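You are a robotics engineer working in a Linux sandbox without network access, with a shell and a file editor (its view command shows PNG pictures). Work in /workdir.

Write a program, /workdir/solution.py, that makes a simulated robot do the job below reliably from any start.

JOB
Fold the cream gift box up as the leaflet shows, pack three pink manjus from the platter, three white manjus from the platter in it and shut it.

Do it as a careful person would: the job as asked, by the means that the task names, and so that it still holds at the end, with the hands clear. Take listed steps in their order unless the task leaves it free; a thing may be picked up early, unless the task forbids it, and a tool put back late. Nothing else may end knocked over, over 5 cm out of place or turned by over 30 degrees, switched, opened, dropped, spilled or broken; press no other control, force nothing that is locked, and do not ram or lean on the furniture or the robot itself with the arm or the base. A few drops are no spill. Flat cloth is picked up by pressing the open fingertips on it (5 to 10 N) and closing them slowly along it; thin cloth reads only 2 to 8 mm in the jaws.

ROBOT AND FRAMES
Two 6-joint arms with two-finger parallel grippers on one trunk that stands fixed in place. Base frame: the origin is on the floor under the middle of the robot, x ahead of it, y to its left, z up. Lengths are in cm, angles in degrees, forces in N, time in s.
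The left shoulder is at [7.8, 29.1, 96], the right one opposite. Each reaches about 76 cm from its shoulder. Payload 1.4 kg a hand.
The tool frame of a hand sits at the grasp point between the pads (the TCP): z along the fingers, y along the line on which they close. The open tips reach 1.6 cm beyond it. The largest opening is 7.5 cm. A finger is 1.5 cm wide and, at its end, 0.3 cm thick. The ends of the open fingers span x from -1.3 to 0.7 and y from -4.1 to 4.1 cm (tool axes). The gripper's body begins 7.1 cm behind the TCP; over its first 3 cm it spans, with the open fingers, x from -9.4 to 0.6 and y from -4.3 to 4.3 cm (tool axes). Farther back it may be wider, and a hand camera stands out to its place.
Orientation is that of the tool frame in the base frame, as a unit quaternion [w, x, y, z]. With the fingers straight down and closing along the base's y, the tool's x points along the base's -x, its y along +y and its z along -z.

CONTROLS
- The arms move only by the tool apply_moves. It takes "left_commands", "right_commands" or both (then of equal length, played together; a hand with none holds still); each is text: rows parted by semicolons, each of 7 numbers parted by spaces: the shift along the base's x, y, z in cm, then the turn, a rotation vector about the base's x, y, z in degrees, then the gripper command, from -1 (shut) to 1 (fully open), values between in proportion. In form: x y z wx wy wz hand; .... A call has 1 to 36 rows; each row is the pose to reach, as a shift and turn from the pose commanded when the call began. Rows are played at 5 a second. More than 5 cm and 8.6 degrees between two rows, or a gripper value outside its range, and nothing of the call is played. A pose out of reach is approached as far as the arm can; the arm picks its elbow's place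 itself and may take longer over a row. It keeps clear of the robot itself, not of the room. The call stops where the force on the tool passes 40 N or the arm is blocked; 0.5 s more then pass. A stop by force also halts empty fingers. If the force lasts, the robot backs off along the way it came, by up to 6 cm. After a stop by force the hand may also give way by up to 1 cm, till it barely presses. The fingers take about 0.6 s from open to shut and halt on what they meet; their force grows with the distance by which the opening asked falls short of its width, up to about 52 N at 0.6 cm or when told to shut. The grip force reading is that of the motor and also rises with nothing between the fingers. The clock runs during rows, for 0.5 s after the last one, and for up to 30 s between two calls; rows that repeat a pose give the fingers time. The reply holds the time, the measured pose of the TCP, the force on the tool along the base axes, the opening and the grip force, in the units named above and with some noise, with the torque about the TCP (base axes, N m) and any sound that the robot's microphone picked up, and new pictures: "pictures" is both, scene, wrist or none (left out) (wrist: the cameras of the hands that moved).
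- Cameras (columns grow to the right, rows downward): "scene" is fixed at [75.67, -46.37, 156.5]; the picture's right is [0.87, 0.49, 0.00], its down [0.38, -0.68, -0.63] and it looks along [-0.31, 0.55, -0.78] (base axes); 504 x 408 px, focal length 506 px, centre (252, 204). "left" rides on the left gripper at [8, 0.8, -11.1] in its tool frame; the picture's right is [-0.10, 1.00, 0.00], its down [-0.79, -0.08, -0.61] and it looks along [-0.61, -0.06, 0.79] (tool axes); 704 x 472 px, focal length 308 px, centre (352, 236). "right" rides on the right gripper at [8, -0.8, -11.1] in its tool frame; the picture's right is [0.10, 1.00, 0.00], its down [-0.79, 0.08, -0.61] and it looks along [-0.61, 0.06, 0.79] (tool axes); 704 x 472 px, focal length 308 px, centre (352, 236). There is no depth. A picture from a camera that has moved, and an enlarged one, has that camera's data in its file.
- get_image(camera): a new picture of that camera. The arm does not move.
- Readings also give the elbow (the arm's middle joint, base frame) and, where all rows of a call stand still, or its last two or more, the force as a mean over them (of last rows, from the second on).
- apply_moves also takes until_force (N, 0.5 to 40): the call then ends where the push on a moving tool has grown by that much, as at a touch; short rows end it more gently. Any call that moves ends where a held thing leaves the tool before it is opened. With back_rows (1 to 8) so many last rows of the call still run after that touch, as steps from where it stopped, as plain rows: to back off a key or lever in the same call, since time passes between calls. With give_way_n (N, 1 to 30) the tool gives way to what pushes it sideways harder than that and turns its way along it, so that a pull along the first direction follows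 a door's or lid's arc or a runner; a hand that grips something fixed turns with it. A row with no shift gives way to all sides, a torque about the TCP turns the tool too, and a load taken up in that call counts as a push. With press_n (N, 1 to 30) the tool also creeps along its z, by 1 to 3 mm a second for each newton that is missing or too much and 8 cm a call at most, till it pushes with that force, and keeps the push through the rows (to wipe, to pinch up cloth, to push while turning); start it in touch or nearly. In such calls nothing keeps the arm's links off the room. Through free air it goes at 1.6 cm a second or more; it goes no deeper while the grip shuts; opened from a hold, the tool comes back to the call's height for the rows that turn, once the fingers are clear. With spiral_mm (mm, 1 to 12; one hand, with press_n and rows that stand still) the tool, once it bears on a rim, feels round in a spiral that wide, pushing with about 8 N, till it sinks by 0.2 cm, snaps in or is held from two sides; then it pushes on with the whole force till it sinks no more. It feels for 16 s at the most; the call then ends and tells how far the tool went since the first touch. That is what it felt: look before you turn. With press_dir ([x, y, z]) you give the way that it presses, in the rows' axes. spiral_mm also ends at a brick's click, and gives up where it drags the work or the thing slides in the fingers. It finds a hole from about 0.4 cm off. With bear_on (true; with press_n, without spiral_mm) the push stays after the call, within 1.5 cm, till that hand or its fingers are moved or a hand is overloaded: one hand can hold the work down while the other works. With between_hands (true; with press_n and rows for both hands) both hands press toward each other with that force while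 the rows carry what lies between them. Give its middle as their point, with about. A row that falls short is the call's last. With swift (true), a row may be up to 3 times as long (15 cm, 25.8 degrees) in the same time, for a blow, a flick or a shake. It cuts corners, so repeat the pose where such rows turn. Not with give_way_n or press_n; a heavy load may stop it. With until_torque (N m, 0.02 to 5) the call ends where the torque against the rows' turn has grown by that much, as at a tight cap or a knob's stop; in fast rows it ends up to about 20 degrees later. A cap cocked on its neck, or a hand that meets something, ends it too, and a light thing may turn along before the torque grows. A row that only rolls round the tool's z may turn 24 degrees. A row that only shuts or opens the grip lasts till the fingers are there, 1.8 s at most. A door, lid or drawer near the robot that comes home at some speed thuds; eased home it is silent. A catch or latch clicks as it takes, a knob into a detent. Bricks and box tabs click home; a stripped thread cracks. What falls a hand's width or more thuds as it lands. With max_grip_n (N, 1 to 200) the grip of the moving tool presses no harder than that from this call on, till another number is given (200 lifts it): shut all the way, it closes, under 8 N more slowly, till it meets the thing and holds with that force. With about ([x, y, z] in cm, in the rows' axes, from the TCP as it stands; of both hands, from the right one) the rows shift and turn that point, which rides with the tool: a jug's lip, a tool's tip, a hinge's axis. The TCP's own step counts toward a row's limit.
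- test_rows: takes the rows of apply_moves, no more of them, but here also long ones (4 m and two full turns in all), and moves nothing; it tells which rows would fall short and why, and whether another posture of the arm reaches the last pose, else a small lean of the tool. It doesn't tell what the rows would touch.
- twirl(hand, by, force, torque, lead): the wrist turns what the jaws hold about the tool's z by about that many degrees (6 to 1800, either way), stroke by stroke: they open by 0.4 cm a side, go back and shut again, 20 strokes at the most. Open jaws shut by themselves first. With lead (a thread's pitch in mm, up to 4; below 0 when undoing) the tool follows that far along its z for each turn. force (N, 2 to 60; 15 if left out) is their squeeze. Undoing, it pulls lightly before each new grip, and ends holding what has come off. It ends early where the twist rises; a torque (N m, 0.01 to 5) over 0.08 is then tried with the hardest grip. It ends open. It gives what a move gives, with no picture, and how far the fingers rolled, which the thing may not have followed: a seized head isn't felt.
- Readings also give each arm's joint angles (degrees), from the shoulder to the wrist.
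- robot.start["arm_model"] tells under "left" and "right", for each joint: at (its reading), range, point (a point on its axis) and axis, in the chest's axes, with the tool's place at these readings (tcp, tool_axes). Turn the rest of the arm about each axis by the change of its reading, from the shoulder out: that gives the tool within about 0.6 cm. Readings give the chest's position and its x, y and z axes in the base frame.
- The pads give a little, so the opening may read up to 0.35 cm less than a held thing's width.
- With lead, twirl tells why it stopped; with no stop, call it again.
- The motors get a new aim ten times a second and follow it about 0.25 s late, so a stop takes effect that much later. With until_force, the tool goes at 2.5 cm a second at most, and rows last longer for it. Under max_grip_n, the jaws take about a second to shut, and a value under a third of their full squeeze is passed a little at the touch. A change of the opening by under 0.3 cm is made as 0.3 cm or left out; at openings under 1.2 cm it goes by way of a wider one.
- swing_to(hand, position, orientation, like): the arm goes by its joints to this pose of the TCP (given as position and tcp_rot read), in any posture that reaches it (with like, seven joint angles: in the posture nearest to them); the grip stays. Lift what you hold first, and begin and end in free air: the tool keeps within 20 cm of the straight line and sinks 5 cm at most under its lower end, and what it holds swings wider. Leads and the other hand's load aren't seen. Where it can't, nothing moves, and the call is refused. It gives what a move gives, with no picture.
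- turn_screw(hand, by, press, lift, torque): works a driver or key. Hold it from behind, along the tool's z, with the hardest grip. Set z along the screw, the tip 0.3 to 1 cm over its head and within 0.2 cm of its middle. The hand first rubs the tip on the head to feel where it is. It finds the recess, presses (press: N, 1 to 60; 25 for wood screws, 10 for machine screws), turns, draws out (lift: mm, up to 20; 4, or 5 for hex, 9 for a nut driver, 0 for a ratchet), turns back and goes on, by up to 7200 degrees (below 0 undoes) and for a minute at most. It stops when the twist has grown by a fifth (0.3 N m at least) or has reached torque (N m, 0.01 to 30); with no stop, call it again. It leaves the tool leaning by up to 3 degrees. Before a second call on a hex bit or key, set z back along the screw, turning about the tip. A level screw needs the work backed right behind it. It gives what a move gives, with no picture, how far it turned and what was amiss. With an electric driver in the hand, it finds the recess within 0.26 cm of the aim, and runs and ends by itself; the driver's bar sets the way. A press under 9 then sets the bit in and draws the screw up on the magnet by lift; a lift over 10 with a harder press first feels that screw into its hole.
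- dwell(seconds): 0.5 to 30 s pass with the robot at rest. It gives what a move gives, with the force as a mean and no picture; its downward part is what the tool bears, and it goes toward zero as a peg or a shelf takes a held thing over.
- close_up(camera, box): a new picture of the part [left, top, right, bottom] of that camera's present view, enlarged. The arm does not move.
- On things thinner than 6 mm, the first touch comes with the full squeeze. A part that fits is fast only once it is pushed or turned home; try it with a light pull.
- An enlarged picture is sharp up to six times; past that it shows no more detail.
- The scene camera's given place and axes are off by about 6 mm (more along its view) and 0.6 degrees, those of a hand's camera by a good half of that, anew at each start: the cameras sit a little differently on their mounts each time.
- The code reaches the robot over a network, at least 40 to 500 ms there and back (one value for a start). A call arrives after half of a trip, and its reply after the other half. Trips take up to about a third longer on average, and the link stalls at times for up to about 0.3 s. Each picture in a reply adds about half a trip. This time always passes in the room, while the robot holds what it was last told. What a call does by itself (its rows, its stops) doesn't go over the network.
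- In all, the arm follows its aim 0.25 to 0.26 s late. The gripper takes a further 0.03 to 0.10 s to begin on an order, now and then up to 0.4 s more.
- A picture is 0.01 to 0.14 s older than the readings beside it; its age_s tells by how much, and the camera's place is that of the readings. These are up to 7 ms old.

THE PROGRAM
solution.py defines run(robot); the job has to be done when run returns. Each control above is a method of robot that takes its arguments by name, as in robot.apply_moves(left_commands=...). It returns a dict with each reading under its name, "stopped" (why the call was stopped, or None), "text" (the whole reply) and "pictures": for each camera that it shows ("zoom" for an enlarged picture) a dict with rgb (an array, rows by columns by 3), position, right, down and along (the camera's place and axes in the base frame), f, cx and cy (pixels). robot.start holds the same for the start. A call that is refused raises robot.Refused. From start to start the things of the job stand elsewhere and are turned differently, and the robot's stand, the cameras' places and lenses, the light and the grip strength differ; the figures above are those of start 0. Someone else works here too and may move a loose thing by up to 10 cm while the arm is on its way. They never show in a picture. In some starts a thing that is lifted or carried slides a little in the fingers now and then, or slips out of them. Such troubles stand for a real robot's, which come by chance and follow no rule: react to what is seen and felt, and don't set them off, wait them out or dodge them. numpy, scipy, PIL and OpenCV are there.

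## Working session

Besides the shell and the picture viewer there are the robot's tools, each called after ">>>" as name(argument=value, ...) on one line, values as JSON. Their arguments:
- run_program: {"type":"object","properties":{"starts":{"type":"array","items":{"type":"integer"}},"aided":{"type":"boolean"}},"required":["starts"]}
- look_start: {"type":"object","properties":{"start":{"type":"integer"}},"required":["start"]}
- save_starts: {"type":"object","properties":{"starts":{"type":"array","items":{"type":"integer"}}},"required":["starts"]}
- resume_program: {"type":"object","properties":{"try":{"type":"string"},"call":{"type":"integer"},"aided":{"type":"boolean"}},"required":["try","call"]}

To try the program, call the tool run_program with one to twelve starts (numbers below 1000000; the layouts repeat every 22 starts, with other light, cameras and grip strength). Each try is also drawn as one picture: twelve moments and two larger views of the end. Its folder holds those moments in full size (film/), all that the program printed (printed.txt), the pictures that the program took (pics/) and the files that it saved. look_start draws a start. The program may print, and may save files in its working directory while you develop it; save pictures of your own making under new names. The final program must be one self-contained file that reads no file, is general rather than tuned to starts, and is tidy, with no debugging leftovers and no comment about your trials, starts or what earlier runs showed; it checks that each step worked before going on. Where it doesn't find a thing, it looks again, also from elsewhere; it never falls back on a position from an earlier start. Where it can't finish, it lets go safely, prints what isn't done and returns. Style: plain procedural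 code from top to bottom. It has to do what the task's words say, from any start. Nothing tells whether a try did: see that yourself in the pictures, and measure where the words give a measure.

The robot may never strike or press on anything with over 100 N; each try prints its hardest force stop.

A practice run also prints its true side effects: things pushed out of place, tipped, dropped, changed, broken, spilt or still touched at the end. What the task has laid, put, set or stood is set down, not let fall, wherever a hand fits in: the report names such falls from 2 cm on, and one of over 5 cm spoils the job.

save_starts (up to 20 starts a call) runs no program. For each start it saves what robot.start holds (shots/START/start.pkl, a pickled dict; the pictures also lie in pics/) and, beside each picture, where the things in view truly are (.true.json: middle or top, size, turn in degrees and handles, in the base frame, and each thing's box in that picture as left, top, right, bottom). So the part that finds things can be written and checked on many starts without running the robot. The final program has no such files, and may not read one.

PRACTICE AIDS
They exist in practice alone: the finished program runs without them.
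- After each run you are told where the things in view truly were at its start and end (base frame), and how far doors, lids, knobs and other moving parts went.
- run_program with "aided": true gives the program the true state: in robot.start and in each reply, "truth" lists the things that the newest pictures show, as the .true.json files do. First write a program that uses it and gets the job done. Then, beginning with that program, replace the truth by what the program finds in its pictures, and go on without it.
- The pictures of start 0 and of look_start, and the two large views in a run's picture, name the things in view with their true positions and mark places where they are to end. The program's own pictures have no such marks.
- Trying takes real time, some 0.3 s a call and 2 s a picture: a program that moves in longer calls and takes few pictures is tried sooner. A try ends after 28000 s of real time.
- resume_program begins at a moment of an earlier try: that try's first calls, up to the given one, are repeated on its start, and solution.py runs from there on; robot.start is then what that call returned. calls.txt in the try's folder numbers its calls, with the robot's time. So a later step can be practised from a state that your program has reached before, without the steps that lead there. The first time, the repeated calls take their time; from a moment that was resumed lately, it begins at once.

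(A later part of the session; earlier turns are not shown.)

```bash
cd /workdir; cat src/1_core.py src/2_box.py
```

```text
"""Fold a mailer gift box from its flat blank, pack six manjus in it and shut it.

Lengths are in cm, angles in degrees and forces in N. The box frame has its origin on the table
under the middle of the base panel, with x to the box's right and y from its front to its lid.
"""
import re
from functools import lru_cache
from itertools import product

import numpy as np
import cv2
from scipy.ndimage import map_coordinates
from scipy.optimize import least_squares
from scipy.spatial.distance import cdist
from scipy.spatial.transform import Rotation

HANDS = ('left', 'right')
OTHER = {'left': 'right', 'right': 'left'}
SIDE = {'left': 1, 'right': -1}
TABLE = 72.0
JOINTS = [0, 1, 3, 4, 5, 6]
CHEST = np.array([0.0, 0.0, 96.0])
LAG = np.array([0.33, 0.8, 0.45, 0.35, 0.45, 0.3])
GIVE = np.degrees(1 / np.array([80.0, 80.0, 80.0, 10.0, 10.0, 10.0]))
MASSES = np.triu(np.ones((6, 6)))[:, 1:] * [0.137, 0.098, 0.044, 0.039, 0.088]
MASS_PLACES = (np.eye(6)[1:] + np.eye(6)[[2, 3, 3, 4, 5]]) / 2
TIP = np.array([0.0, 0.0, 1.6])
UP = np.array([0.0, 0.0, 1.0])
SKEW = np.cross(np.eye(3), np.eye(3)[:, None]).reshape(3, 9)
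BEARING = np.array([[1, 1, 0], [-1, 1, 0], [0, 0, 2 ** 0.5]]) / 2 ** 0.5  # the box's axes when both arms reach it best
S = {}  # all that is known of the robot and the things on the table


class Trouble(Exception):
    """A step that could not be done."""


# ---------------------------------------------------------------- geometry

def unit(v):
    v = np.array(v, float)
    return v / np.sqrt(dot(v, v))[..., None]


def dot(a, b):
    return (a * b).sum(-1)


def cross(a, b):
    return apply(skew(a), b)


def skew(v):
    return (v @ SKEW).reshape(*v.shape[:-1], 3, 3)


def apply(R, v):
    return (R @ np.asarray(v, float)[..., None])[..., 0]


def turn(v):
    """Rotation matrices of rotation vectors in degrees."""
    v = np.radians(v)
    K, a = skew(v), np.sqrt(dot(v, v) + 1e-16)[..., None, None]
    return np.eye(3) + np.sin(a) / a * K + 2 * (np.sin(a / 2) / a) ** 2 * K @ K


def rotvec(R):
    v = np.array([R[2, 1] - R[1, 2], R[0, 2] - R[2, 0], R[1, 0] - R[0, 1]]) / 2
    sine, cosine = np.sqrt(v @ v), (R[0, 0] + R[1, 1] + R[2, 2] - 1) / 2
    if cosine < -0.9:
        return np.degrees(Rotation.from_matrix(R).as_rotvec())
    return np.degrees(v * np.arctan2(sine, cosine) / max(sine, 1e-15))


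def frame(z, x):
    """Tool axes from the fingers' direction and a hint for its x axis."""
    z = unit(z)
    x = unit(x - z * dot(z, x)[..., None])
    return np.stack([x, cross(z, x), z + 0 * x], -1)


# ---------------------------------------------------------------- arm model

def chain(h, q):
    """Nominal TCP, tool axes, joint points and joint axes at one or many sets of angles."""
    m = S['arm'][h]
    R = turn(m['axis'] * (q - m['at'])[..., None])
    for j in range(1, 6):
        R[..., j, :, :] = R[..., j - 1, :, :] @ R[..., j, :, :]
    links = apply(R, np.diff(m['point'], axis=0, append=[m['tcp']]))
    ends = CHEST + m['point'][0] + np.cumsum(links, -2)
    return ends[..., 5, :], R[..., 5, :, :] @ m['axes'], ends - links, apply(R, m['axis'])


def gravity_torques(O, P, A):
    centres = MASS_PLACES @ P
    centres[..., 4, :] += 4 * O[..., 2]
    return cross(A, MASSES @ centres - MASSES.sum(1)[:, None] * P)[..., 2] * -1


def true_chain(h, q, cal=None):
    """As chain, with the joint offsets, the sag and the mounting found by calibration."""
    c = S['cal'][h] if cal is None else cal
    T, O, P, A = chain(h, q + c[0:6] + c[6:12] * gravity_torques(*chain(h, q)[1:]))
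    R, pivot = turn(c[12:15]), np.array([40.0, 15.0, 72.0])
    shift = pivot + c[15:18] - R @ pivot
    return (T + O @ c[18:21]) @ R.T + shift, R @ O, P @ R.T + shift, A @ R.T


def solve(h, p, R, q, model=true_chain, rounds=40):
    """Joint angles for a TCP pose, and how far they fall short of it."""
    lo, hi = S['arm'][h]['range']
    for _ in range(rounds):
        T, O, P, A = model(h, q)
        e = np.r_[p - T, 20 * np.radians(rotvec(R @ O.T))]
        if np.abs(e).max() < 0.005:
            break
        J = np.r_[cross(A, T - P).T, 20 * A.T]
        d = np.degrees(np.linalg.solve(J.T @ J + 0.3 * np.eye(6), J.T @ e))
        q = np.clip(q + d * min(1, 25 / np.abs(d).max()), lo + 1.5, hi - 1.5)
    return q, np.abs(e).max()


def joints(h):
    """Measured joint angles, with the play of the first joint taken off."""
    q = np.array(S['reply'][h + '_joint angles'])[JOINTS]
    q[0] -= 0.16 * np.tanh((S['sent'][h][0] - q[0]) / 0.1)
    return q


def pose(h):
    """Where the middle between the fingertips truly is, and the tool's axes."""
    T, O = true_chain(h, joints(h))[:2]
    return T + O @ TIP, O


# ---------------------------------------------------------------- motion

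def begin(robot):
    S.update(robot=robot, reply=robot.start, arm={}, cal={}, mount={}, sent={}, command={}, aim={}, grip={},
             lag={}, push={}, things={}, manjus=[], angle={}, attempt=0, clicks=0, slack=1.2, dice=np.random.default_rng(1))
    for h in HANDS:
        m = robot.start['arm_model'][h]
        part = {k: np.array(m[k], float)[JOINTS] for k in ('at', 'point', 'axis', 'range')}
        S['arm'][h] = dict(at=part['at'], point=part['point'], axis=unit(part['axis']),
                           range=part['range'].T, tcp=np.array(m['tcp']),
                           axes=Rotation.from_matrix(np.array(m['tool_axes']).T).as_matrix())
        S['cal'][h] = CAL_MEAN.copy()
        S['grip'][h] = 7.5
        restart(h)


def restart(h):
    """Take the measured pose as the commanded one, as the robot does at a stop."""
    S['sent'][h] = np.array(S['reply'][h + '_joint angles'])[JOINTS]
    S['command'][h] = chain(h, S['sent'][h])[:2]
    S['aim'][h] = S['sent'][h].copy()
    S['lag'][h], S['push'][h] = np.zeros(6), np.zeros(3)


def call(name, **arguments):
    try:
        reply = getattr(S['robot'], name)(**arguments)
    except S['robot'].Refused as refusal:
        raise Trouble('%s was refused: %s' % (name, refusal))
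    if 'left_position' in reply:
        S['reply'] = reply
    S['clicks'] += sum(heard.count('click') for heard in re.findall(r'heard.*', reply['text']))
    return reply


def aim(h):
    """The fingertip pose that the hand was last sent to."""
    T, O = true_chain(h, S['aim'][h])[:2]
    return T + O @ TIP, O


def way(p=None, R=None, gap=None, push=None, **angle):
    """A waypoint: fingertip place, tool axes, opening and a force to exert. None keeps the last."""
    return dict(p=None if p is None else np.array(p, float), R=R, gap=gap, push=push, angle=angle)


def plan(paths, speed=3.0, spin=6.0):
    """Rows of joint angles, opening and force that lead through the waypoints of each hand."""
    rows = {h: [] for h in paths}
    last = {h: (*aim(h), S['grip'][h], S['push'][h], S['aim'][h]) for h in paths}
    for i in range(max(len(v) for v in paths.values())):
        goal, n = {}, 1
        for h, path in paths.items():
            w = path[i] if i < len(path) else way()
            goal[h] = [old if w[k] is None else w[k] for k, old in zip(('p', 'R', 'gap', 'push'), last[h])]
            n = max(n, np.linalg.norm(goal[h][0] - last[h][0]) / speed,
                    np.linalg.norm(rotvec(goal[h][1] @ last[h][1].T)) / spin,
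                    np.linalg.norm(np.subtract(goal[h][3], last[h][3])) / 2.0)
        n = int(np.ceil(n - 1e-3))
        for h in paths:
            p0, R0, gap0, push0, q = last[h]
            p1, R1, gap1, push1 = goal[h]
            for f in np.arange(1, n + 1) / n:
                R = turn(f * rotvec(R1 @ R0.T)) @ R0
                q, short = solve(h, p0 + f * (p1 - p0) - R @ TIP, R, q)
                if short > 0.3:
                    raise Trouble('the %s hand cannot reach %s' % (h, np.round(p1, 1)))
                rows[h].append((q, gap0 + f * (gap1 - gap0), push0 + f * (np.array(push1) - push0)))
            last[h] = (p1, R1, gap1, np.array(push1, float), q)
    return rows


def led(h, q, push):
    """The joint angles to ask for so that the soft joints exert a force at q."""
    T, O, P, A = chain(h, q)
    lo, hi = S['arm'][h]['range']
    torque = apply(cross(A, (T + O @ TIP)[..., None, :] - P), push) / 100
    return np.clip(q + torque * (GIVE + S['cal'][h][6:12]), lo + 1.1, hi - 1.1)


def play(rows, hold=0, **options):
    """Send planned rows, leading each joint by its friction and by the force it is to exert."""
    rows = {h: r + r[-1:] * hold for h, r in rows.items()}
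    first = 0
    while first < len(next(iter(rows.values()))):
        commands, states = {}, {}
        for h in rows:
            (p0, R0), last, lag = S['command'][h], S['aim'][h], S['lag'][h]
            lines, states[h] = [], []
            for q, gap, push in rows[h][first:first + 36]:
                last, lag = q, np.clip(lag + 4 * (q - last), -LAG, LAG)
                sent = led(h, q, push) + lag
                p, R = chain(h, sent)[:2]
                states[h].append(dict(sent=sent, aim=q, lag=lag, grip=gap, push=push, command=(p, R)))
                row = *(p - p0), *rotvec(R @ R0.T), np.clip(gap / 3.75 - 1, -1, 1)
                lines.append(' '.join('%.3f' % v for v in row))
            commands[h + '_commands'] = '; '.join(lines)
        reply = call('apply_moves', pictures='none', **commands, **options)
        short = re.search(r'out of reach[^:]*: rows? (\d+).*?short by ([\d.]+) cm and ([\d.]+)', reply['text'])
        played = int(short.group(1)) if short else len(lines)
        for h in rows:
            for key, value in states[h][played - 1].items():
                S[key][h] = value
            if reply['stopped']:
                restart(h)
        if reply['stopped'] or (short and float(short.group(2)) + float(short.group(3)) / 5 > S['slack']):
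            raise Trouble('the move ended early: %s' % (reply['stopped'] or 'out of reach'))
        first += played


def move(speed=3.0, spin=6.0, hold=0, options=None, **paths):
    """Lead one hand or both through waypoints, at so many cm and degrees a row."""
    paths = {h: w if isinstance(w, list) else [w] for h, w in paths.items()}
    if paths:
        play(plan(paths, speed, spin), hold, **(options or {}))


def miss(h):
    """How far the fingertips are from where they were sent."""
    return aim(h)[0] - pose(h)[0]


def settle(h, within=0.25):
    """Take out what friction has left of a free hand's error."""
    p, R = aim(h)
    for _ in range(3):
        error = p - pose(h)[0]
        if np.linalg.norm(error) < within or np.linalg.norm(error) > 1.5:
            return
        move(hold=1, **{h: way(aim(h)[0] + 0.7 * error, R)})


# ---------------------------------------------------------------- calibration
# joint offsets, sag per N m, base turn and shift, tool shift, camera turn and shift
CAL_MEAN = np.r_[np.zeros(6), 0, 0.05, 0.03, 0.52, 0.6, 0, 0, -0.9, 0, 0, 0, 0.3, np.zeros(9)]
CAL_SPREAD = np.r_[1, 1, 1, 1.5, 1.5, 4, 1e-3, 0.02, 0.04, 0.1, 0.3, 1e-3, [0.6] * 3, [0.8] * 3, [0.1] * 3, [0.35] * 3, [0.35] * 3]


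def camera_pose(h, q, cal=None):
    c = S['cal'][h] if cal is None else cal
    T, O = true_chain(h, q, c)[:2]
    R, t = S['mount'][h]
    return O @ turn(c[21:24]) @ R, T + O @ (t + c[24:27])


# ---------------------------------------------------------------- the box

def mirror(outline):
    return [(-x, y) for x, y in outline][::-1]


WALL = [(10.15, -7.35), (15.2, -7.35), (15.2, 7.35), (10.15, 7.35)]
BACK_EAR = [(10.45, 7.35), (15.0, 7.35), (15.0, 11.25), (14.0, 13.2), (10.45, 13.2)]
FRONT_EAR = [(x, -y) for x, y in BACK_EAR][::-1]
WING = [(9.75, 13.35), (10.55, 13.65), (11.75, 14.55), (13.05, 16.3), (13.95, 18.15), (13.95, 24.75), (9.75, 26.35)]
TAB = [(3.95, -18.22), (3.95, -18.52), (7.2, -18.52), (7.2, -18.22), (9.55, -18.22), (9.85, -13.44)]
SLOT = [(3.75, -7.15), (7.4, -7.15), (7.4, -6.69), (3.75, -6.69)]
# The flat blank: parent, a point on the crease, its axis and the outline of the base, the right and left sides,
# their back and front ears, the front wall, wall top and inner wall, the back wall, the lid, its wings and its flap.
PANELS = {
    'base': (None, (0, 7.65), (-1, 0), [(-10.15, -7.65), (10.15, -7.65), (10.15, 7.65), (-10.15, 7.65)]),
    'rs': ('base', (10.15, 0), (0, -1), WALL),
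    'ls': ('base', (-10.15, 0), (0, 1), mirror(WALL)),
    'rbe': ('rs', (0, 7.33), (1, 0), BACK_EAR),
    'lbe': ('ls', (0, 7.33), (1, 0), mirror(BACK_EAR)),
    'rfe': ('rs', (0, -7.33), (-1, 0), FRONT_EAR),
    'lfe': ('ls', (0, -7.33), (-1, 0), mirror(FRONT_EAR)),
    'fw': ('base', (0, -7.65), (-1, 0), [(-10.25, -12.75), (10.25, -12.75), (10.25, -7.65), (-10.25, -7.65)]),
    'wt': ('fw', (0, -12.75), (-1, 0), [(-9.85, -13.44), (9.85, -13.44), (9.85, -12.75), (-9.85, -12.75)]),
    'iw': ('wt', (0, -13.44), (-1, 0), mirror(TAB) + TAB),
    'bw': ('base', (0, 7.65), (1, 0), [(-10.15, 7.65), (10.15, 7.65), (10.15, 12.78), (-10.15, 12.78)]),
    'l': ('bw', (0, 12.78), (1, 0), [(-9.75, 12.78), (9.75, 12.78), (9.75, 27.1), (-9.75, 27.1)]),
    'rlw': ('l', (9.75, 0), (0, -1), WING),
    'llw': ('l', (-9.75, 0), (0, 1), mirror(WING)),
    'lf': ('l', (0, 27.1), (1, 0), [(-9.2, 27.1), (9.2, 27.1), (8.05, 31.35), (-8.05, 31.35)]),
}
TITLES = {'rs': 'right side', 'ls': 'left side', 'rbe': 'right back ear', 'lbe': 'left back ear',
          'rfe': 'right front ear', 'lfe': 'left front ear', 'rlw': 'right wing', 'llw': 'left wing', 'lf': 'tuck flap'}
MIDDLES = {name: np.r_[(np.min(v[3], 0) + np.max(v[3], 0)) / 2, 0.15] for name, v in PANELS.items()}
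HALVES = np.array([np.r_[np.ptp(v[3], axis=0) / 2, 0.15] for v in PANELS.values()])


def panel_poses(angle):
    """For each panel, the turn and shift that take its flat place to its folded one (box frame)."""
    poses = {}
    for name, (parent, point, axis, _) in PANELS.items():
        R, t = poses.get(parent, (np.eye(3), np.zeros(3)))
        hinge, Rh = np.array([*point, 0.15]), turn(np.array([*axis, 0.0]) * angle.get(name, 0.0))
        poses[name] = R @ Rh, t + R @ (hinge - Rh @ hinge)
    return poses


def on_panel(name, x, y, **changes):
    """A point in the middle of the card and the panel's axes, in the base frame."""
    R, t = panel_poses({**S['angle'], **changes})[name]
    o, B = S['box']
    return o + B @ (R @ [x, y, 0.15] + t), B @ R


def W(x, y, z):
    """A point of the box frame in the base frame."""
    return S['box'][0] + V(x, y, z)


def V(x, y, z):
    """A direction of the box frame in the base frame."""
    return apply(S['box'][1], [x, y, z])


def leaning(z, camera):
    """Tool axes from the directions of the fingers and of the camera's side, in the box frame."""
    return frame(V(*z), V(*camera))


def touching(R, edge, normal, outward, depth):
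    """Fingertip place at which the shut fingers, reaching over a panel's edge by depth, touch its face."""
    tips = np.array([(x, y, 0) for x in (0.6, -0.55) for y in (0.22, -0.22)]) @ R.T
    rays = np.array([(x, y, -1) for x in (0, -0.9) for y in (0.175, -0.175)]) @ R.T
    sunk = -depth - (tips @ outward).min()
    length = np.clip(-(tips @ outward + sunk) / np.maximum(rays @ outward, 1e-3), 0, 4)
    corners = np.r_[tips, tips + length[:, None] * rays]
    first = corners[np.argmax(corners @ normal)]
    return edge + sunk * outward - (0.15 + first @ normal) * normal
```

```bash
cd /workdir; cat src/3_room.py
```

```text
# ---------------------------------------------------------------- the hand as balls (x, [y,] z, radius in tool axes)
FINGER = np.array([(0.45, 1.45, 0.11), (-0.4, 1.45, 0.11), (0.3, 0, 0.25), (-1.7, 0, 0.25), (0.25, -1.3, 0.37),
                   (-1.3, -1.3, 0.37), (-2.8, -1.3, 0.37), (0, -3, 0.7), (-2, -3, 0.7), (-3.9, -3, 0.7),
                   (-0.5, -5.9, 1.2), (-2.5, -5.5, 1.2), (-4.5, -5.1, 1.2), (-6.5, -5.7, 1.1), (-8.5, -6.2, 1.0)])
HAND = np.array([(x, s * r, z, r) for s in (1, -1) for x, z, r in FINGER]
                + [(x, y, -8.2, 1.3) for x in (-0.5, -3, -5.7, -8.3) for y in (-3.2, -1.1, 1.1, 3.2)]
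                + [(-4.4, 0, z, 3.0) for z in (-11, -14, -17, -20)] + [(-7.8, 0, -10.3, 1.4)]
                + [(x, y, -8.2, 1.0) for x in (-1.5, -7.3) for y in (-4.7, 4.7)]
                + [(x, 0, -12.3, 0.8) for x in (0, 2, 4, 6)] + [(8.7, 0, -12.2, 1.9)])
ON_FINGER = np.arange(len(HAND) + 6) < 2 * len(FINGER)
SLIDE = np.outer(np.sign(HAND[:, 1]) * (1 * ON_FINGER[:-6] - (np.abs(HAND[:, 1]) > 4.5)), [0, 0.5, 0])
MARGIN = np.r_[np.where(HAND[:, 2] < -10.5, 1.0, 1.8), [1.0] * 6]
RADII = np.r_[HAND[:, 3], 3.8, 4.0, 4.5, 4.5, 5, 5]
BULK = [10, 14, 25, 29, 30, 33, 42, 45, 47, 49, 56, 59, 60, 61, 63]


def balls(h, q, gap, model=true_chain):
    """Centres of the balls that make up the hand and the forearm."""
    T, O, P, _ = model(h, q)
    local = HAND[:, :3] + np.asarray(gap)[..., None, None] * SLIDE
    wrist, z = P[..., 4, :], O[..., 2]
    motor = wrist + 2 * unit(cross(z, cross(wrist - P[..., 5, :], z)))
    forearm = P[..., 3:4, :] + np.linspace(0, 1, 5)[:, None] * (P[..., 2:3, :] - P[..., 3:4, :])
    return np.concatenate([T[..., None, :] + local @ O.swapaxes(-1, -2), motor[..., None, :], forearm], -2)


def box_distance(points, half):
    d = np.maximum(np.abs(points) - half, 0)
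    return np.sqrt(dot(d, d))


# ---------------------------------------------------------------- finding room
BAR = np.array([(4, 0, 83.9), (12, 42, 2.4)])
WHY = [0]  #D


def radial(h, p):
    return unit((p - [6, SIDE[h] * 30, 0]) * [1, 1, 0])


def tool(h, p, pitch, side=0, roll=0):
    """Tool axes pitched away from the shoulder, leant sideways and rolled."""
    r = radial(h, p)
    return turn(side * r) @ turn(-pitch * cross(UP, r)) @ frame(-UP, -r) @ turn(np.multiply.outer(roll, UP))


def rough_posture(h, p, R):
    """Joint angles for fingertip poses by the arm's plain geometry, or None where it is too short."""
    wrist, z = p + R @ [-4.4, 0, -18.3], R[..., 2]
    r = radial(h, wrist)
    across = cross(UP, r)
    link = unit(z - across * dot(z, across)[..., None])
    d = wrist - 7.4 * link - [6, SIDE[h] * 30, 96] - 2 * r
    cosine = (dot(d, d) - 26.4 ** 2 - 25.2 ** 2) / (2 * 26.4 * 25.2)
    if np.abs(cosine).max() > 0.985:
        return None
    bend = np.arccos(cosine)
    shoulder = np.arctan2(dot(d, r), d[..., 2]) - np.arctan2(25.2 * np.sin(bend), 26.4 + 25.2 * cosine)
    pitch = np.arctan2(dot(link, r), link[..., 2]) % (2 * np.pi)
    axis = cross(link, across)
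    q = np.stack([-SIDE[h] * np.arctan2(r[..., 1], r[..., 0]), shoulder, bend + 0.24, pitch - shoulder - bend - 0.24,
                  np.arccos(-SIDE[h] * dot(z, across)),
                  -SIDE[h] * np.arctan2(dot(R[..., 1], axis), -dot(R[..., 0], axis))], -1)
    return np.degrees(q) - S['cal'][h][:6]


def posture(h, p, R, spare=5.0):
    """Joint angles for fingertip poses, or None where one of them is out of reach."""
    lo, hi = S['arm'][h]['range']
    q = rough_posture(h, p, R)
    if q is None or np.any(q < lo - 5) or np.any(q > hi + 5):
        return None
    T, O = true_chain(h, q)[:2]
    q = rough_posture(h, 2 * p - T - O @ TIP, R @ O.swapaxes(-1, -2) @ R)
    return q if q is not None and np.all(q > lo + spare) and np.all(q < hi - spare) else None


@lru_cache(maxsize=512)
def slabs(angles):
    """Axes and middles of the panels in the box frame."""
    poses = panel_poses(dict(angles))
    return np.array([R for R, _ in poses.values()]), np.array([t + R @ MIDDLES[k] for k, (R, t) in poses.items()])


def clearance(h, q, gap, angles=({},), touch=(), push=None):
    """The room that the arm has to the robot, the table and the things on it at each posture; and its balls."""
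    true, asked = balls(h, q, gap), balls(h, q if push is None else led(h, q, push), gap, chain)
    free = {False: -RADII, True: 99 * ON_FINGER - RADII}
    room = {'robot': np.minimum(box_distance(asked - BAR[0], BAR[1]) - MARGIN, box_distance(true - BAR[0], BAR[1]) - 0.5) - RADII,
            'post': (box_distance(asked - [6, SIDE[h] * 30, 91], [1.5, 1.5, 5]) - 5.2 - RADII)[:, :-2],
            'table': true[..., 2] - TABLE + free['table' in touch]}
    for name, (centre, axes, half) in S['things'].items():
        room[name] = box_distance((true - centre) @ axes, half) + free[name in touch]
    if S['manjus']:
        d = true[:, :, None] - np.array([m['at'] for m in S['manjus']])
        beside = np.maximum(np.hypot(d[..., 0], d[..., 1]) - 0.9, 0)
        room['manjus'] = np.hypot(beside, d[..., 2]).min(-1) - 1.4 - RADII
    room = {name: r.min(-1) for name, r in room.items()}
    if 'box' in S:
        o, B = S['box']
        R, t = map(np.array, zip(*[slabs(tuple({**S['angle'], **angle}.items())) for angle in angles]))
        away = box_distance((((true - o) @ B)[:, None] - t[:, :, None]) @ R, HALVES[:, None]) - RADII
        flat = (R[..., 2, 2] > 0.99) & (t[..., 2] < 0.5) & ('table' in touch)
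        away += 99 * (flat | [name in touch for name in PANELS])[..., None] * ON_FINGER
        room.update(zip(PANELS, away.min(-1).T))
    WHY[0] = min((r.min(), k) for k, r in room.items())  #D
    return np.min(list(room.values()), 0), np.array([true, asked])


def apart(a, b, some=slice(None)):
    """The room between two arms, for each posture of the second."""
    a, b, r = a[:, :, some], b[:, :, some], RADII[some]
    gaps = [(cdist(b[i].reshape(-1, 3), a[i].reshape(-1, 3)) - np.tile(r, a.shape[1])).min(1) for i in (0, 1)]
    return (np.minimum(gaps[0] - 0.7, gaps[1] - 1.5).reshape(-1, len(r)) - r).min(1)


def rate(h, path, touch):
    """The least room along a path, and the balls that the arm fills on it."""
    q = posture(h, np.array([w['p'] for w in path]), np.array([w['R'] for w in path]))
    if q is None:
        return -99.0, None
    push = np.array([np.zeros(3) if w['push'] is None else w['push'] for w in path])
    room, filled = clearance(h, q, [w['gap'] for w in path], [w['angle'] for w in path], touch, push)
    return room.min(), filled


def ranked(options, enough=1.5, keep=200):
    """Options (cost, hand, path, what may be touched) that have room, best first by room less cost."""
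    found = []
    for cost, h, path, touch in sorted(options, key=lambda o: o[0]):
        room, filled = rate(h, path, touch)
        if room > -0.3:
            cost += 0.5 * min(S['attempt'], 2) * S['dice'].random()
            found.append(dict(cost=cost, hand=h, path=path, room=min(room, enough), balls=filled))
            found[-1]['why'] = WHY[0]  #D
        if len(found) >= keep:
            break
    return sorted(found, key=lambda o: o['cost'] - o['room'])


def choose(options, what):
    found = ranked(options)
    if not found:
        raise Trouble('no room to ' + what)
    debug(what, found[0])  #D
    return found[0]


def choose_pair(options, helpers, what, extra=lambda a, b: 0.0):
    """The best working path together with a place for the other hand."""
    best, support = (-99.0,), {}
    for a in ranked(options):
        h = OTHER[a['hand']]
        if h not in support:
            support[h] = ranked(helpers(h), keep=600)
        if a['room'] - a['cost'] <= best[0] or not support[h]:
            continue
        bounds = apart(a['balls'][:, ::-3], np.stack([b['balls'][:, -2] for b in support[h]], 1), BULK)
        for b, bound in zip(support[h], bounds):
            room, cost = min(a['room'], b['room']), a['cost'] + b['cost']
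            if bound > -0.3 and min(room, bound) - cost > best[0] and min(room, bound) - cost - extra(a, b) > best[0]:
                room = min(room, apart(a['balls'], b['balls'][:, -3:]).min())
                if room > -0.3:
                    best = max(best, (room - cost - extra(a, b), a, b), key=lambda o: o[0])
    if len(best) == 1:
        raise Trouble('no room to ' + what)
    debug(what, *best[1:])  #D
    return best[1:]


def joint_rows(h, stops, gap):
    """Rows that lead through the given joint angles."""
    rows = []
    for a, b in zip(stops, stops[1:]):
        marks = [chain(h, a + f * (b - a)) for f in np.linspace(0, 1, 5)]
        steps = max(max(np.linalg.norm(u[0] - v[0]) / 3.0, np.linalg.norm(rotvec(u[1] @ v[1].T)) / 6.0)
                    for u, v in zip(marks, marks[1:]))
        n = max(1, int(np.ceil(4 * steps)))
        rows += [(a + f * (b - a), gap, np.zeros(3)) for f in np.arange(1, n + 1) / n]
    return rows


def exact(h, p, R):
    q = posture(h, p, R, spare=2.0)
    if q is not None:
        q, short = solve(h, p - R @ TIP, R, q)
        if short < 0.1:
            return q
    return None


def route(h, goal, gap):
    """Rows that lead to the given joint angles with the most room, and by how much they graze something."""
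    start, k, dice = S['aim'][h], OTHER[h], S['dice']
    other = clearance(k, S['aim'][k][None], S['grip'][k], push=S['push'][k])[1]
    lo, hi = S['arm'][h]['range']

    def raised(q, height):
        T, R = true_chain(h, q)[:2]
        p = T + R @ TIP
        rise = max(0.0, TABLE + height - p[2])
        found = (exact(h, p + rise * UP - back * rise * radial(h, p), R) for back in (0.0, 0.5, 1.0) if rise)
        return [q for q in found if q is not None][:1]

    def judged(stops):
        rows = joint_rows(h, [start] + stops + [goal], gap)
        room, filled = clearance(h, np.array([start] + [row[0] for row in rows]), gap)
        room, steps = np.minimum(room, apart(other, filled)), 0.4 * np.arange(len(room))
        lack = np.maximum(np.minimum(2.0, np.minimum(room[0] + steps, room[-1] + steps[::-1])) - room, 0)
        return dict(cost=lack.max() + 0.1 * lack.sum() + 0.01 * len(rows), lack=lack.max(), stops=stops, rows=rows,
                    graze=min(room[0], room[-1], 0) - room.min())

    best = judged([])
    for via, height in product(([], [exact(h, *parked(h))]), (8, 12, 17, 23)):
        if best['lack'] > 0.2:
            best = min(best, judged(raised(start, height) + via + raised(goal, height)), key=lambda o: o['cost'])
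    for _ in range(250):
        if best['lack'] > 0.3:
            stops, i = list(best['stops']), dice.integers(len(best['stops']) + 1)
            a, b = ([start] + stops + [goal])[i:i + 2]
            moved = i < len(stops) and dice.random() < 0.6
            q = b if moved else a + dice.random() * (b - a)
            stops[i:i + moved] = [np.clip(q + dice.normal(size=6) * dice.random() * [8, 8, 10, 14, 16, 25], lo + 3, hi - 3)]
            best = min(best, judged(stops), key=lambda o: o['cost'])
    if best['lack'] > 0.5: print('   travel lack', h, round(best['lack'], 1), round(best['graze'], 1))  #D
    return best['rows'], best['graze']


def travel(h, p, R, gap=None, check=None, graze=0.3):
    """Bring a hand through free air to a fingertip pose, with a check shortly before it is there."""
    goal = exact(h, p, R)
    if goal is None:
        raise Trouble('the %s hand cannot reach %s' % (h, np.round(p, 1)))
    if S['push'][h].any():
        move(**{h: way(push=np.zeros(3))})
    rows, grazes = route(h, goal, S['grip'][h] if gap is None else gap)
    if grazes > graze:
        raise Trouble('no free way for the %s hand' % h)
    if check:
        T, O = true_chain(h, np.array([row[0] for row in rows]))[:2]
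        far = max(1, np.sum(np.linalg.norm(T + O @ TIP - p, axis=1) > 3))
        play({h: rows[:far]})
        check()
        rows = rows[far:]
    play({h: rows})


def parked(h, aside=0.0):
    p = np.array([28.0, 48, 88] if h == 'left' else [24.0, -44, 88]) + aside * np.array([-14, 10 * SIDE[h], 3])
    return p, tool(h, p, 15)


def park(*hands, aside=0.0):
    for h in hands:
        if np.linalg.norm(aim(h)[0] - parked(h, aside)[0]) > 1:
            travel(h, *parked(h, aside), graze=2.0)


def withdraw():
    """Stop pushing, let go of the card and take both hands away, the higher one first."""
    def ease():
        gaps = {h: S['reply'][h + '_finger_gap'] for h in HANDS}
        move(speed=1.0, hold=2, **{h: way(*pose(h), min(7.5, gaps[h] + 1.5) if 0.15 < gaps[h] < 5.5 else gaps[h], np.zeros(3))
                                   for h in HANDS if pose(h)[0][2] < TABLE + 14 or S['push'][h].any()})

    def lift(h):
        p, R = aim(h)
        if p[2] < TABLE + 14:
            move(speed=1.0, **{h: way(p - 2 * R[:, 2] + 2 * UP)})

    hands = sorted(HANDS, key=lambda h: -pose(h)[0][2])
    S['slack'] = 6.0
    for step, *arguments in [(ease,)] + [(step, h) for h in hands for step in (lift, park)] + [(park, hands[0])]:
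        try:
            step(*arguments)
        except Trouble as trouble:
            print('While withdrawing: %s' % trouble)
    S['slack'] = 1.2
```

```bash
cd /workdir; cat src/5_fold.py
```

```text
# ---------------------------------------------------------------- holding the box and working on it

def persist(what, done, step, creases, tries=5):
    """Repeat a step, each time a little differently, until a look at the box shows that it has worked."""
    for attempt in range(tries + 1):
        if done():
            return
        if attempt == tries:
            raise Trouble('could not ' + what)
        S['attempt'] = attempt
        try:
            step()
        except Trouble as trouble:
            print('Trying to %s: %s' % (what, trouble))
            withdraw()
        S['attempt'] = 0
        look(*creases)


def angle(name):
    return S['angle'].get(name, 0.0)


def finger(R, toward, point, gap, push, **state):
    """A waypoint that puts the tip of one finger, the one that lies in the direction given, at a point."""
    return way(point - np.sign(R[:, 1] @ toward) * gap / 2 * R[:, 1], R, gap, push, **state)


def holds(spots, path, force, states=()):
    """Ways for a hand to press the card down at one of the spots while the path is played."""
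    strongest = max((w['push'] * [1, 1, 0] for w in path if w['push'] is not None), key=np.linalg.norm)
    states = [w['angle'] for w, v in zip(path, path[1:] + [way()]) if w['angle'] != v['angle']] + list(states)
    moments = [way(push=-force * UP, **state) for state in states] + [way(push=-force * UP - 0.7 * strongest)]

    def helpers(h):
        options = []
        for (x, y, extra), pitch, side in product(spots, (-15, 0, 15, 25, 35, 45), range(-30, 31, 15)):
            p = W(x, y, 0.3)
            for roll in range(-90, 91, 45):
                R = tool(h, p, pitch, side, roll)
                cost = extra + abs(pitch) / 60 + abs(side) / 40 + abs(roll) / 300
                path = [dict(w, p=p, R=R, gap=0.0) for w in moments] + [way(p - 2.5 * R[:, 2], R, 0.0)]
                options.append((cost, h, path, ('table',)))
        return options
    return helpers


def in_line(a, b):
    """The cost of holding beside the line of the working hand's push."""
    w = max((w for w in a['path'] if w['push'] is not None), key=lambda w: np.linalg.norm(w['push'][:2]))
    return abs(cross(w['p'] - b['path'][0]['p'], w['push'])[2]) / 40


def take_places(options, spots, what, force, extra=in_line, states=()):
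    """Choose a path, hold the box down with the other hand and go to the path's beginning."""
    a, b = choose_pair(options, holds(spots, options[0][2], force, states), what, extra)
    h, w = b['hand'], b['path'][0]
    travel(h, w['p'] - 2.5 * w['R'][:, 2], w['R'], 0.0, confirm_box)
    move(speed=0.7, **{h: [way(w['p'] + 0.4 * UP), way(w['p'], push=w['push'])]})
    if pose(h)[0][2] > TABLE + 1.5:
        raise Trouble('the holding hand has met something')
    travel(a['hand'], *[a['path'][0][key] for key in ('p', 'R', 'gap')])
    return a, b


def work(a, b, path, speed=1.0, hold=0):
    """Play a path while the other hand presses and takes up most of the sideways force."""
    load = b['path'][0]['push']
    counter = [way(push=None if w['push'] is None else load - 0.7 * w['push'] * [1, 1, 0]) for w in path]
    move(speed=speed, hold=hold, **{a['hand']: path, b['hand']: counter})
    if np.linalg.norm(miss(a['hand'])) > 3:
        raise Trouble('the %s hand is held up' % a['hand'])


def trimmed(a, b, w):
    """Go to a waypoint, adding to the push what the hand's error shows to be missing."""
    h = a['hand']
    for _ in range(5):
        work(a, b, [dict(w, push=w['push'] + a.setdefault('trim', np.zeros(3)))], 0.6)
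        T, O, P, A = chain(h, S['aim'][h])
        J = np.radians(cross(A, T + O @ TIP - P))
        trim = a['trim'] + 0.7 * np.linalg.solve(0.573 * J.T @ (GIVE[:, None] * J), miss(h))
        a['trim'] = trim * min(1, 8 / max(np.linalg.norm(trim), 1e-6))
        if np.linalg.norm(miss(h)) < 0.45:
            break


def back_off(a, b, path):
    """Let the panel spring back along the given waypoints, and lift the hand."""
    path = [dict(w, push=np.zeros(3)) for w in path]
    work(a, b, path + [way(path[-1]['p'] + 3.5 * UP)])


def release(h):
    p, R = aim(h)
    move(speed=1.0, **{h: [way(push=np.zeros(3)), way(p - 2.5 * R[:, 2])]})


def leave(a, b):
    release(b['hand'])
    park(a['hand'], b['hand'])


# ---------------------------------------------------------------- moving the box

def side_grips():
    """Ways to take the box by a standing side."""
    options = []
    for h, (name, sx), y, camera, lean in product(HANDS, (('ls', -1), ('rs', 1)), (-4, 0, 3, 5.5), (-1, 1), (0, 0.3, 0.6)):
        if angle(name) > 60:
            R = leaning((0, lean, -1), (0, camera, 0))
            p = on_panel(name, sx * 13.2, y)[0]
            path = [way(p - 4 * R[:, 2], R, 4.0), way(p, R, 4.0), way(p, R, 0.0)]
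            options.append((abs(y - 3) / 10 + 2 * lean, h, path, (name,)))
    return options


def base_presses():
    """Ways to drag the box with both open fingertips on its base."""
    options = []
    for h, x, y, pitch, roll in product(HANDS, (-4, 0, 4), (-3, 3), (0, 15, 30, 45), (0, -45, 45)):
        p = W(x, y, 0.3)
        R = tool(h, p, pitch) if pitch else tool(h, p, 0, 0, roll)
        if not (pitch and roll):
            path = [way(p - 3 * R[:, 2], R, 7.0), way(p + 0.4 * UP, R, 7.0), way(p, R, 7.0, -9 * UP)]
            options.append((3 + pitch / 40 + abs(x) / 10, h, path, ('table',)))
    return options


def carry(goal):
    """Slide the box to another place and bearing."""
    o, B = now = S['box']
    spin = goal[1] @ B.T
    options, found = side_grips() + base_presses(), []
    for cost, h, path, touch in options:
        end = [dict(w, p=goal[0] + spin @ (w['p'] - o), R=spin @ w['R']) for w in path[::-1]]
        S['box'] = goal
        room = rate(h, end, touch)[0]
        S['box'] = now
        if room > 0:
            found.append((cost + max(0, 1.5 - room), h, path, touch))
    a = choose(found, 'move the box')
    h, path = a['hand'], a['path']
    end = [dict(w, p=goal[0] + spin @ (w['p'] - o), R=spin @ w['R']) for w in path[::-1]]
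    travel(h, path[0]['p'], path[0]['R'], path[0]['gap'], confirm_box)
    move(speed=1.0, hold=3, options=dict(max_grip_n=200), **{h: path[1:]})
    move(speed=1.0, spin=3, hold=1, **{h: dict(end[0], p=end[0]['p'] + 0.2 * UP * (end[0]['gap'] == 0))}); show('moved', [h])  #S
    place_box(goal)
    move(speed=1.0, **{h: [dict(end[1], push=np.zeros(3)), way(), way(), end[2]]})
    park(h)


def bring(u, v, on_table=9.0):
    """Get the box to its bearing and as near to the given place as the other things and the table's edge allow."""
    def goal():
        corners, (centre, axes, half) = corners_of((np.zeros(3), np.eye(3))), S['things']['platter']
        beside = (centre @ BEARING)[0] - np.abs(BEARING[:, 0] @ axes) @ half - corners[:, 0].max() - 1.5
        return BEARING @ [min(u, beside), min(max(v, S['front'] + on_table), S['back'] - corners[:, 1].max()), TABLE], BEARING

    def there():
        return np.linalg.norm(S['box'][0] - goal()[0]) < 1.5 and abs(rotvec(S['box'][1] @ BEARING.T)[2]) < 4

    persist('move the box', there, lambda: carry(goal()), ())


# ---------------------------------------------------------------- folding

def brush(name, x, y, outward, states, camera, tilt, lift, squeeze, follow=0.0, lean=0.0):
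    """Waypoints that raise a flat panel by the grip of one pad on its edge."""
    edge, P0 = on_panel(name, x, y)
    out = P0 @ [*outward, 0]
    along = cross(UP, out)
    R0 = frame(-UP - 0.07 * out + tilt * along, camera * along)
    path = [finger(R0, out, edge + d * out + (z - 0.15) * UP, 6.5, -down * UP - inward * out)
            for d, z, down, inward in ((1.2, 2.5, 0, 0), (1.1, 0.5, 0, 0), (0.9, 0, 2.5, 0), (0, 0, 2.5, squeeze))]
    for i, state in enumerate(states):
        edge, P = on_panel(name, x, y, **state)
        R = turn(follow * rotvec(P @ P0.T)) @ turn(lean * i / len(states) * along) @ R0
        push = P @ [-squeeze * outward[0], -squeeze * outward[1], lift * min(1, (i + 1) / 3)]
        path.append(finger(R, out, edge - 0.15 * P[:, 2], 6.5, push, **state))
    return path + [way(path[-1]['p'] + 1.5 * out, R, 6.5, np.zeros(3), **state)]


def scoop(name, x, y, outward, states, forces, squeeze, camera, tilt, deep=1.5, gap=3.8):
    """Waypoints that push a raised panel over: with a pad behind its edge, past the upright with the tip on its face."""
    out, path = V(*outward, 0), []
    along = cross(UP, out)
    for state, force in zip(states, forces):
        edge, P = on_panel(name, x, y, **state)
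        r, t = P @ [*outward, 0], P[:, 2]
        slope = np.degrees(np.arctan2(r @ UP, r @ out))
        lean = np.interp(slope, [35, 90], [0.2, 0.07])
        depth = np.interp(slope, [30, 70], [deep - 0.55, deep])
        point = edge - 0.15 * t - depth * (unit(UP + lean * out) if slope < 90 else r)
        point[2] = max(point[2], TABLE)
        push = force * t - np.interp(slope, [25, 70], [squeeze, 0]) * r
        R = frame(-UP - lean * out + tilt * along, camera * along)
        path.append(finger(R, out, point, np.interp(slope, [25, 75], [6.5, gap]), push, **state))
    first = path[0]
    low = -1.5 * UP * (first['p'][2] < TABLE + 0.8)
    before = dict(first, p=first['p'] + 1.2 * out, push=low)
    above = dict(before, p=before['p'] + (deep + 2) * UP, push=np.zeros(3))
    return [above, before, dict(first, push=first['push'] * [1, 1, 0] + low)] + path


# Points on a panel's edge, its outward direction, places to hold the card, and the force that its crease takes.
FOLDS = {'ls': ([(-15.2, y) for y in range(-6, 7, 2)], (-1, 0), list(product((3, 6), (-5, -2.5, 0, 2.5, 5))), 3.8),
         'rs': ([(15.2, y) for y in range(-6, 7, 2)], (1, 0), list(product((-3, -6), (-5, -2.5, 0, 2.5, 5))), 3.8),
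         'llw': ([(-13.95, y) for y in (19, 21, 23)], (-1, 0), list(product((2, 4.5, 7), (15.5, 17.5, 19.5))), 4.8),
         'rlw': ([(13.95, y) for y in (19, 21, 23)], (1, 0), list(product((-2, -4.5, -7), (15.5, 17.5, 19.5))), 4.8),
         'lf': ([(x, 31.35) for x in (-6, -3, 0, 3, 6)], (0, 1), list(product((-6, -3, 0, 3, 6), (17.5, 19))), 4.5)}


def fold_up(name, last):
    """Raise a side, a wing or the flap from the table and bend it to the given angle."""
    points, outward, spots, force = FOLDS[name]
    now, side = angle(name), name in ('ls', 'rs')
    first = max(now, 10)
    angles = np.linspace(first, last, max(4, int(last - first) // 9))
    forces = force * np.interp(angles, [first, first + 13, max(100, first + 14), 162], [0.2, 0.8, 0.9, 1.6])
    if side:
        forces = forces + np.interp(angles, [128, 145], [0, 2.5]) if last > 100 else np.ones(len(angles))
    lift = force * (1, 1.15, 0.9, 1.3, 1)[S['attempt']]
    touch = ('table', name) + (name[0] + 'fe', name[0] + 'be') * side
    options = []
    for h, point, camera, tilt in product(HANDS, points, (-1, 1), (0, -0.1, 0.1, -0.2, 0.2)):
        path = scoop(name, *point, outward, [{name: a} for a in angles], forces, 1.4 * force, camera, tilt)
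        if now < 6:
            states = [{name: a} for a in range(5, 36, 5)]
            path = brush(name, *point, outward, states, camera, tilt, lift, 2.1 * max(lift, 4.5)) + path[1:]
        options.append((abs(tilt) * 10 + side * (abs(point[1]) / 12 + (SIDE[h] == outward[0])), h, path, touch))
    a, b = take_places(options, [(x, y, 0) for x, y in spots], 'fold the ' + TITLES[name], 16.0)
    path = a['path']
    if now < 6:
        work(a, b, path[1:4], 0.6)
        work(a, b, path[4:11], 1.5, 12); show('up', [a['hand']])  #S
        work(a, b, path[11:12])
        path = path[11:]
    work(a, b, path[1:], hold=1); show('over', [a['hand']])  #S
    if last > 100:
        call('dwell', seconds=8)
    back_off(a, b, path[-2:len(path) * 4 // 9:-1])
    S['angle'][name] = 0.66 * (last - 10) if last > 100 else 85
    leave(a, b)


def fold_ear(name, last):
    """Swing an ear round its upright crease with the shut fingers."""
    sx, sy, wall = (1 if name[0] == 'r' else -1), (1 if name[1] == 'b' else -1), name[0] + 's'
    now, first = angle(wall), angle(name)
    angles = np.r_[first - 22, np.linspace(first, last, 11)]
    raised = min(90, now + 8)
    leans = np.interp(angles, [first, first + 30, max(95, first + 31), 150], [now, raised, raised, min(now, 72)])
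    states = [{name: a, wall: s} for a, s in zip(angles, leans)]
    radii = np.interp(angles, [30, 90], [4.9, 4.3])
    places = [on_panel(name, sx * 15.0, sy * (7.33 + r), **state) for r, state in zip(radii, states)]
    options = []
    for h, pitch, side in product(HANDS, range(-20, 31, 10), range(-24, 25, 12)):
        R = tool(h, places[6][0], pitch, side)
        slant = np.degrees(np.arccos(-R[:, 2] @ places[6][1][:, 0] * sx))
        for roll, follow in product(range(-100, 101, 25), (0, 0.5, 1)):
            rolls = roll - sx * sy * follow * (np.maximum(angles, first) - (first + last) / 2)
            axes = R @ turn(np.outer(rolls, UP))
            if np.abs(rolls).max() > 115 or posture(h, np.array([places[0][0], places[6][0]]), axes[[0, 6]]) is None:
                continue
            path, levers = [], []
            for i, (state, (edge, P), Ri) in enumerate(zip(states, places, axes)):
                p = touching(Ri, edge, P[:, 2], sx * P[:, 0], 2.7)
                p[2] = max(p[2], TABLE + 1.1)
                path.append(way(p, Ri, 0.0, 1.3 * min(i / 4, 1) * P[:, 2], **state))
                levers.append((edge - p) @ P[:, 2] + 1.5 * max(0, sy * P[:, 1] @ Ri[:, 0]) * (i < 5))
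            cost = slant / 40 + 2 * max(levers[1:5]) + 0.8 * max(levers[5:]) + follow / 4 + (SIDE[h] == sx) / 4
            options.append((cost, h, [dict(path[0], p=path[0]['p'] + 3.5 * UP)] + path, (name, wall, 'table')))
    if not options:
        raise Trouble('the ear is out of reach')
    spots = [(-sx * x, -sy * y, max(0, abs(y) - 5) / 15) for x in (0, 5.5) for y in (-10.5, -4.5, 0, 4.5, 10.5)]
    a, b = take_places(options, spots, 'fold the ' + TITLES[name], 10.0, lambda a, b: 0.0)
    path = a['path']
    work(a, b, path[1:8])
    work(a, b, path[8:], hold=1); show('over', [a['hand']])  #S
    call('dwell', seconds=7)
    back_off(a, b, [w for w in path[:0:-1] if w['angle'][name] > 0.6 * last - 25])
    S['angle'][name] = 0.6 * last
    leave(a, b)


def set_crease(name, fold, last, least, most):
    """Fold a panel, further each time, until it stays at the least angle."""
    tried = []

    def step():
        short = least + 3 - angle(name) if tried and angle(name) > least - 25 else 0
        tried.append(min(most, (tried or [last])[-1] + short / 0.66))
        fold(name, tried[-1])

    persist('fold the ' + TITLES[name], lambda: angle(name) >= least, step, (name,))


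def lift_front():
    """Raise the front strip a little by its side edge."""
    states = [dict(fw=a, wt=0.15 * a, iw=0.15 * a) for a in (1, 2.5, 5, 8, 12, 16, 20, 24, 28, 32)]
    options = []
    for h, sx, camera, follow in product(HANDS, (-1, 1), (-1, 1), (0, 0.3, 0.6)):
        path = brush('iw', sx * 9.72, -15.5, (sx, 0), states, camera, 0, 1.5, 9.0, follow, 10)
        path.append(dict(path[-1], p=path[-1]['p'] + 3 * UP))
        options.append(((SIDE[h] == sx) + 1 - follow, h, path, ('table', 'iw', 'wt', 'fw')))
    a, b = take_places(options, list(product((-4, -2, 0, 2, 4), (-6.5, -5, -3), [0])), 'lift the front', 23.0)
    work(a, b, a['path'][1:4], 0.6)
    work(a, b, a['path'][4:-2], 1.5); show('up', [a['hand']])  #S
    call('dwell', seconds=4)
    work(a, b, a['path'][-2:])
    S['angle']['fw'] = 12
    leave(a, b)


def raise_front():
    angles = np.linspace(angle('fw'), 86, 9)
    bends = np.interp(angles, [angles[0], angles[0] + 30], [0, 6])
    states = [dict(fw=a, wt=angle('wt') + b, iw=angle('iw') + b) for a, b in zip(angles, bends)]
    options = [(abs(x) / 12 + abs(tilt) * 5, h, scoop('iw', x, -18.22, (0, -1), states, [1.7] * 9, 2.0, camera, tilt, 2.0, 6.5),
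                ('table', 'iw', 'wt', 'fw'))
               for h, x, camera, tilt in product(HANDS, (-2.5, 0, 2.5), (-1, 1), (0, -0.15, 0.15))]
    spots = [(x, y, max(0, y) / 5) for x in (-6, -3, 0, 3, 6) for y in (-1, 1.5, 4)]
    a, b = take_places(options, spots, 'raise the front', 14.0)
    work(a, b, a['path'][1:], hold=1); show('over', [a['hand']])  #S
    call('dwell', seconds=3)
    back_off(a, b, a['path'][-2:4:-1])
    S['angle']['fw'] = 48
    leave(a, b)


# Front wall, wall top, inner wall and push on the way over the ears.
ROLL = [(85, 6, 6, 1.5), (87, 14, 11, 2), (87, 30, 13, 2.5), (87, 46, 13, 3), (88, 60, 14, 4), (88, 62, 25, 6),
        (88, 58, 42, 7), (88, 54, 59, 8), (88, 52, 75, 8), (89, 52, 90, 8), (89, 56, 100, 8)]


def roll_front():
    """Roll the front strip over the ears, pinch it and slide it down till its tabs click into the base."""
    inward, options = V(0, 1, 0), []
    fw, wt, iw = angle('fw'), angle('wt'), angle('iw')
    states = [(fw - 10, wt, iw, 0), (fw, wt, iw, 0), ((fw + 86) / 2, wt + 3, iw + 3, 1)]
    states += [(87, wt + 4, iw + 4, 1.5)] * (wt + iw > 8) + [s for s in ROLL if s[1] + s[2] > wt + iw + 3]
    for h, x, camera, tilt, lean in product(HANDS, (-2.5, 0, 2.5), (-1, 1), (0, -0.15, 0.15), (0.1, 0.2)):
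        path = []
        for fw, wt, iw, force in states:
            R = leaning((tilt, lean * np.interp(wt + iw, [100, 150], [1, 0]), -1), (camera, 0, 0))
            state = dict(fw=fw, wt=wt, iw=iw)
            point, P = on_panel('iw', x, -17.34, **state)
            point = point - 0.15 * P[:, 2] - np.interp(wt + iw, [0, 12, 76, 92], [0.55, 0.3, 0.22, 0]) * inward
            wall = on_panel('fw', x, -12.75, **state)[0] - 0.15 * inward
            span = (point - wall) @ R[:, 1] * np.sign(R[:, 1] @ inward) + np.interp(wt + iw, [70, 100], [0.8, 0])
            push = force * P[:, 2] * ([1, 1, 1] if wt + iw < 90 else UP)
            path.append(finger(R, inward, point, np.clip(span, 0, 7.5) * (wt > 10), push, **state))
        path.insert(0, dict(path[0], p=path[0]['p'] + 3 * UP))
        options.append((abs(x) / 12 + abs(tilt) * 5 + (0.2 - lean) * 3, h, path, ('iw', 'wt', 'fw', 'rfe', 'lfe')))
    spots = [(x, y, max(0, y - 2) / 5) for x in (-6, -3, 0, 3, 6) for y in (2, 4, 5.5)]
    swing = [dict(fw=93, wt=min(total, 60), iw=max(0, total - 60) + 13) for total in range(10, 110, 10)]
    a, b = take_places(options, spots, 'roll the front', 16.0, lambda a, b: 0.0, swing)
    h, path = a['hand'], a['path']
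    work(a, b, path[1:4])
    for w in path[4:]:
        trimmed(a, b, w)
    show('rolled', [h])  #D
    S['clicks'] = 0
    move(hold=5, options=dict(max_grip_n=200), **{h: way(gap=0.0, push=np.zeros(3))})
    move(hold=3, **{h: way(push=4 * UP)}); show('pull', [h])  #S
    move(**{h: way(push=np.zeros(3))})
    pinched = S['reply'][h + '_finger_gap'] < 1.2
    if pinched:
        S['angle'].update(fw=90, wt=80, iw=100, rs=90, ls=90, rfe=90, lfe=90)
        release(b['hand'])
        park(b['hand'])
        move(hold=3, options=dict(max_grip_n=18), **{h: way(gap=0.0)})
        for force in (10, 17, 24, 28):
            if S['clicks'] < 2:
                move(hold=2, **{h: way(push=-force * UP)}); show('down', [h])  #S
    opening = S['reply'][h + '_finger_gap'] + 2.2
    move(speed=0.7, **{h: [way(push=np.zeros(3)), way(gap=min(opening, 7.5)), way(), way(), way(aim(h)[0] + 6 * UP)]})
    if not pinched:
        release(b['hand'])
    park(h, b['hand'])


def tilt_tray(last):
    """Crease the back wall by tipping the tray over it while the lid lies on the table."""
    states = [dict(base=a, bw=a) for a in np.linspace(0, last, 6)]
    options = []
    for h, sx, y, lean, flip in product(HANDS, (-1, 1), (-3, 0, 3), (0, 0.2, 0.4, 0.6, 0.8), (-1, 1)):
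        name, toward = 'ls' if sx < 0 else 'rs', unit([-sx, lean, 0])
        G = frame(toward, flip * cross(UP, toward))
        places = [on_panel(name, sx * 12.6, y, **state) for state in states]
        path = [way(p, P @ G, 0.0, -3 * UP * (i > 0), **states[i]) for i, (p, P) in enumerate(places)]
        opened = [dict(path[0], p=path[0]['p'] - back * path[0]['R'][:, 2], gap=4.0) for back in (5, 0)]
        options.append((abs(y) / 6 + abs(lean - 0.4), h, opened + path, (name,)))
    a = choose(options, 'crease the back wall')
    h, path = a['hand'], a['path']
    travel(h, path[0]['p'], path[0]['R'], 4.0, confirm_box)
    move(speed=1.0, hold=3, options=dict(max_grip_n=200), **{h: path[1:3]})
    move(speed=1.0, spin=3, **{h: path[3:]})
    call('dwell', seconds=6)
    move(speed=1.0, spin=3, hold=1, **{h: path[-2:1:-1]})
    move(speed=1.0, **{h: [path[1], way(), way(), path[0]]})
    S['angle']['bw'] = 0.42 * last
    park(h)


def fold_tray():
    """Steps 2 to 6 of the leaflet: the sides, the ears and the double front wall."""
    if not ranked(side_reach(), keep=1):
        bring(16, 36)
    set_crease('ls', fold_up, 144, 76, 150)
    bring(18, 36)
    set_crease('rs', fold_up, 144, 76, 150)
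    for name in ('lfe', 'rfe', 'lbe', 'rbe'):
        bring(19.5, 38, 16)
        set_crease(name, fold_ear, 156, 86, 166)
    for name in ('ls', 'rs'):
        persist('straighten the ' + TITLES[name], lambda: angle(name) > 77,
                lambda: fold_up(name, 144 if S['attempt'] > 1 else 93), (name,))
    bring(19.5, 38, 16)
    persist('raise the front wall', lambda: angle('fw') > 35,
            lambda: raise_front() if angle('fw') > 6 else lift_front(), ('fw',))
    persist('lock the front wall', lambda: angle('fw') > 82 and angle('wt') + angle('iw') > 168,
            roll_front, ('fw', 'wt', 'iw'))


def side_reach():
    """Ways to reach the edge of the left side where the blank lies."""
    return [(0, 'left', brush('ls', -15.2, 0, (-1, 0), [{'ls': 30}], camera, 0, 4, 9), ('table', 'ls', 'lfe', 'lbe'))
            for camera in (-1, 1)]


def fold_lid():
    """Steps 7 and 8 of the leaflet: the back wall, the wings and the tuck flap."""
    bring(9.5, 28, 7)
    set_crease('lf', fold_up, 113, 58, 120)
    for name in ('rlw', 'llw'):
        set_crease(name, fold_up, 151, 88, 164)
    bring(20, 32)
    persist('raise the back wall', lambda: angle('bw') > 15, lambda: tilt_tray(60), ('bw',))
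```

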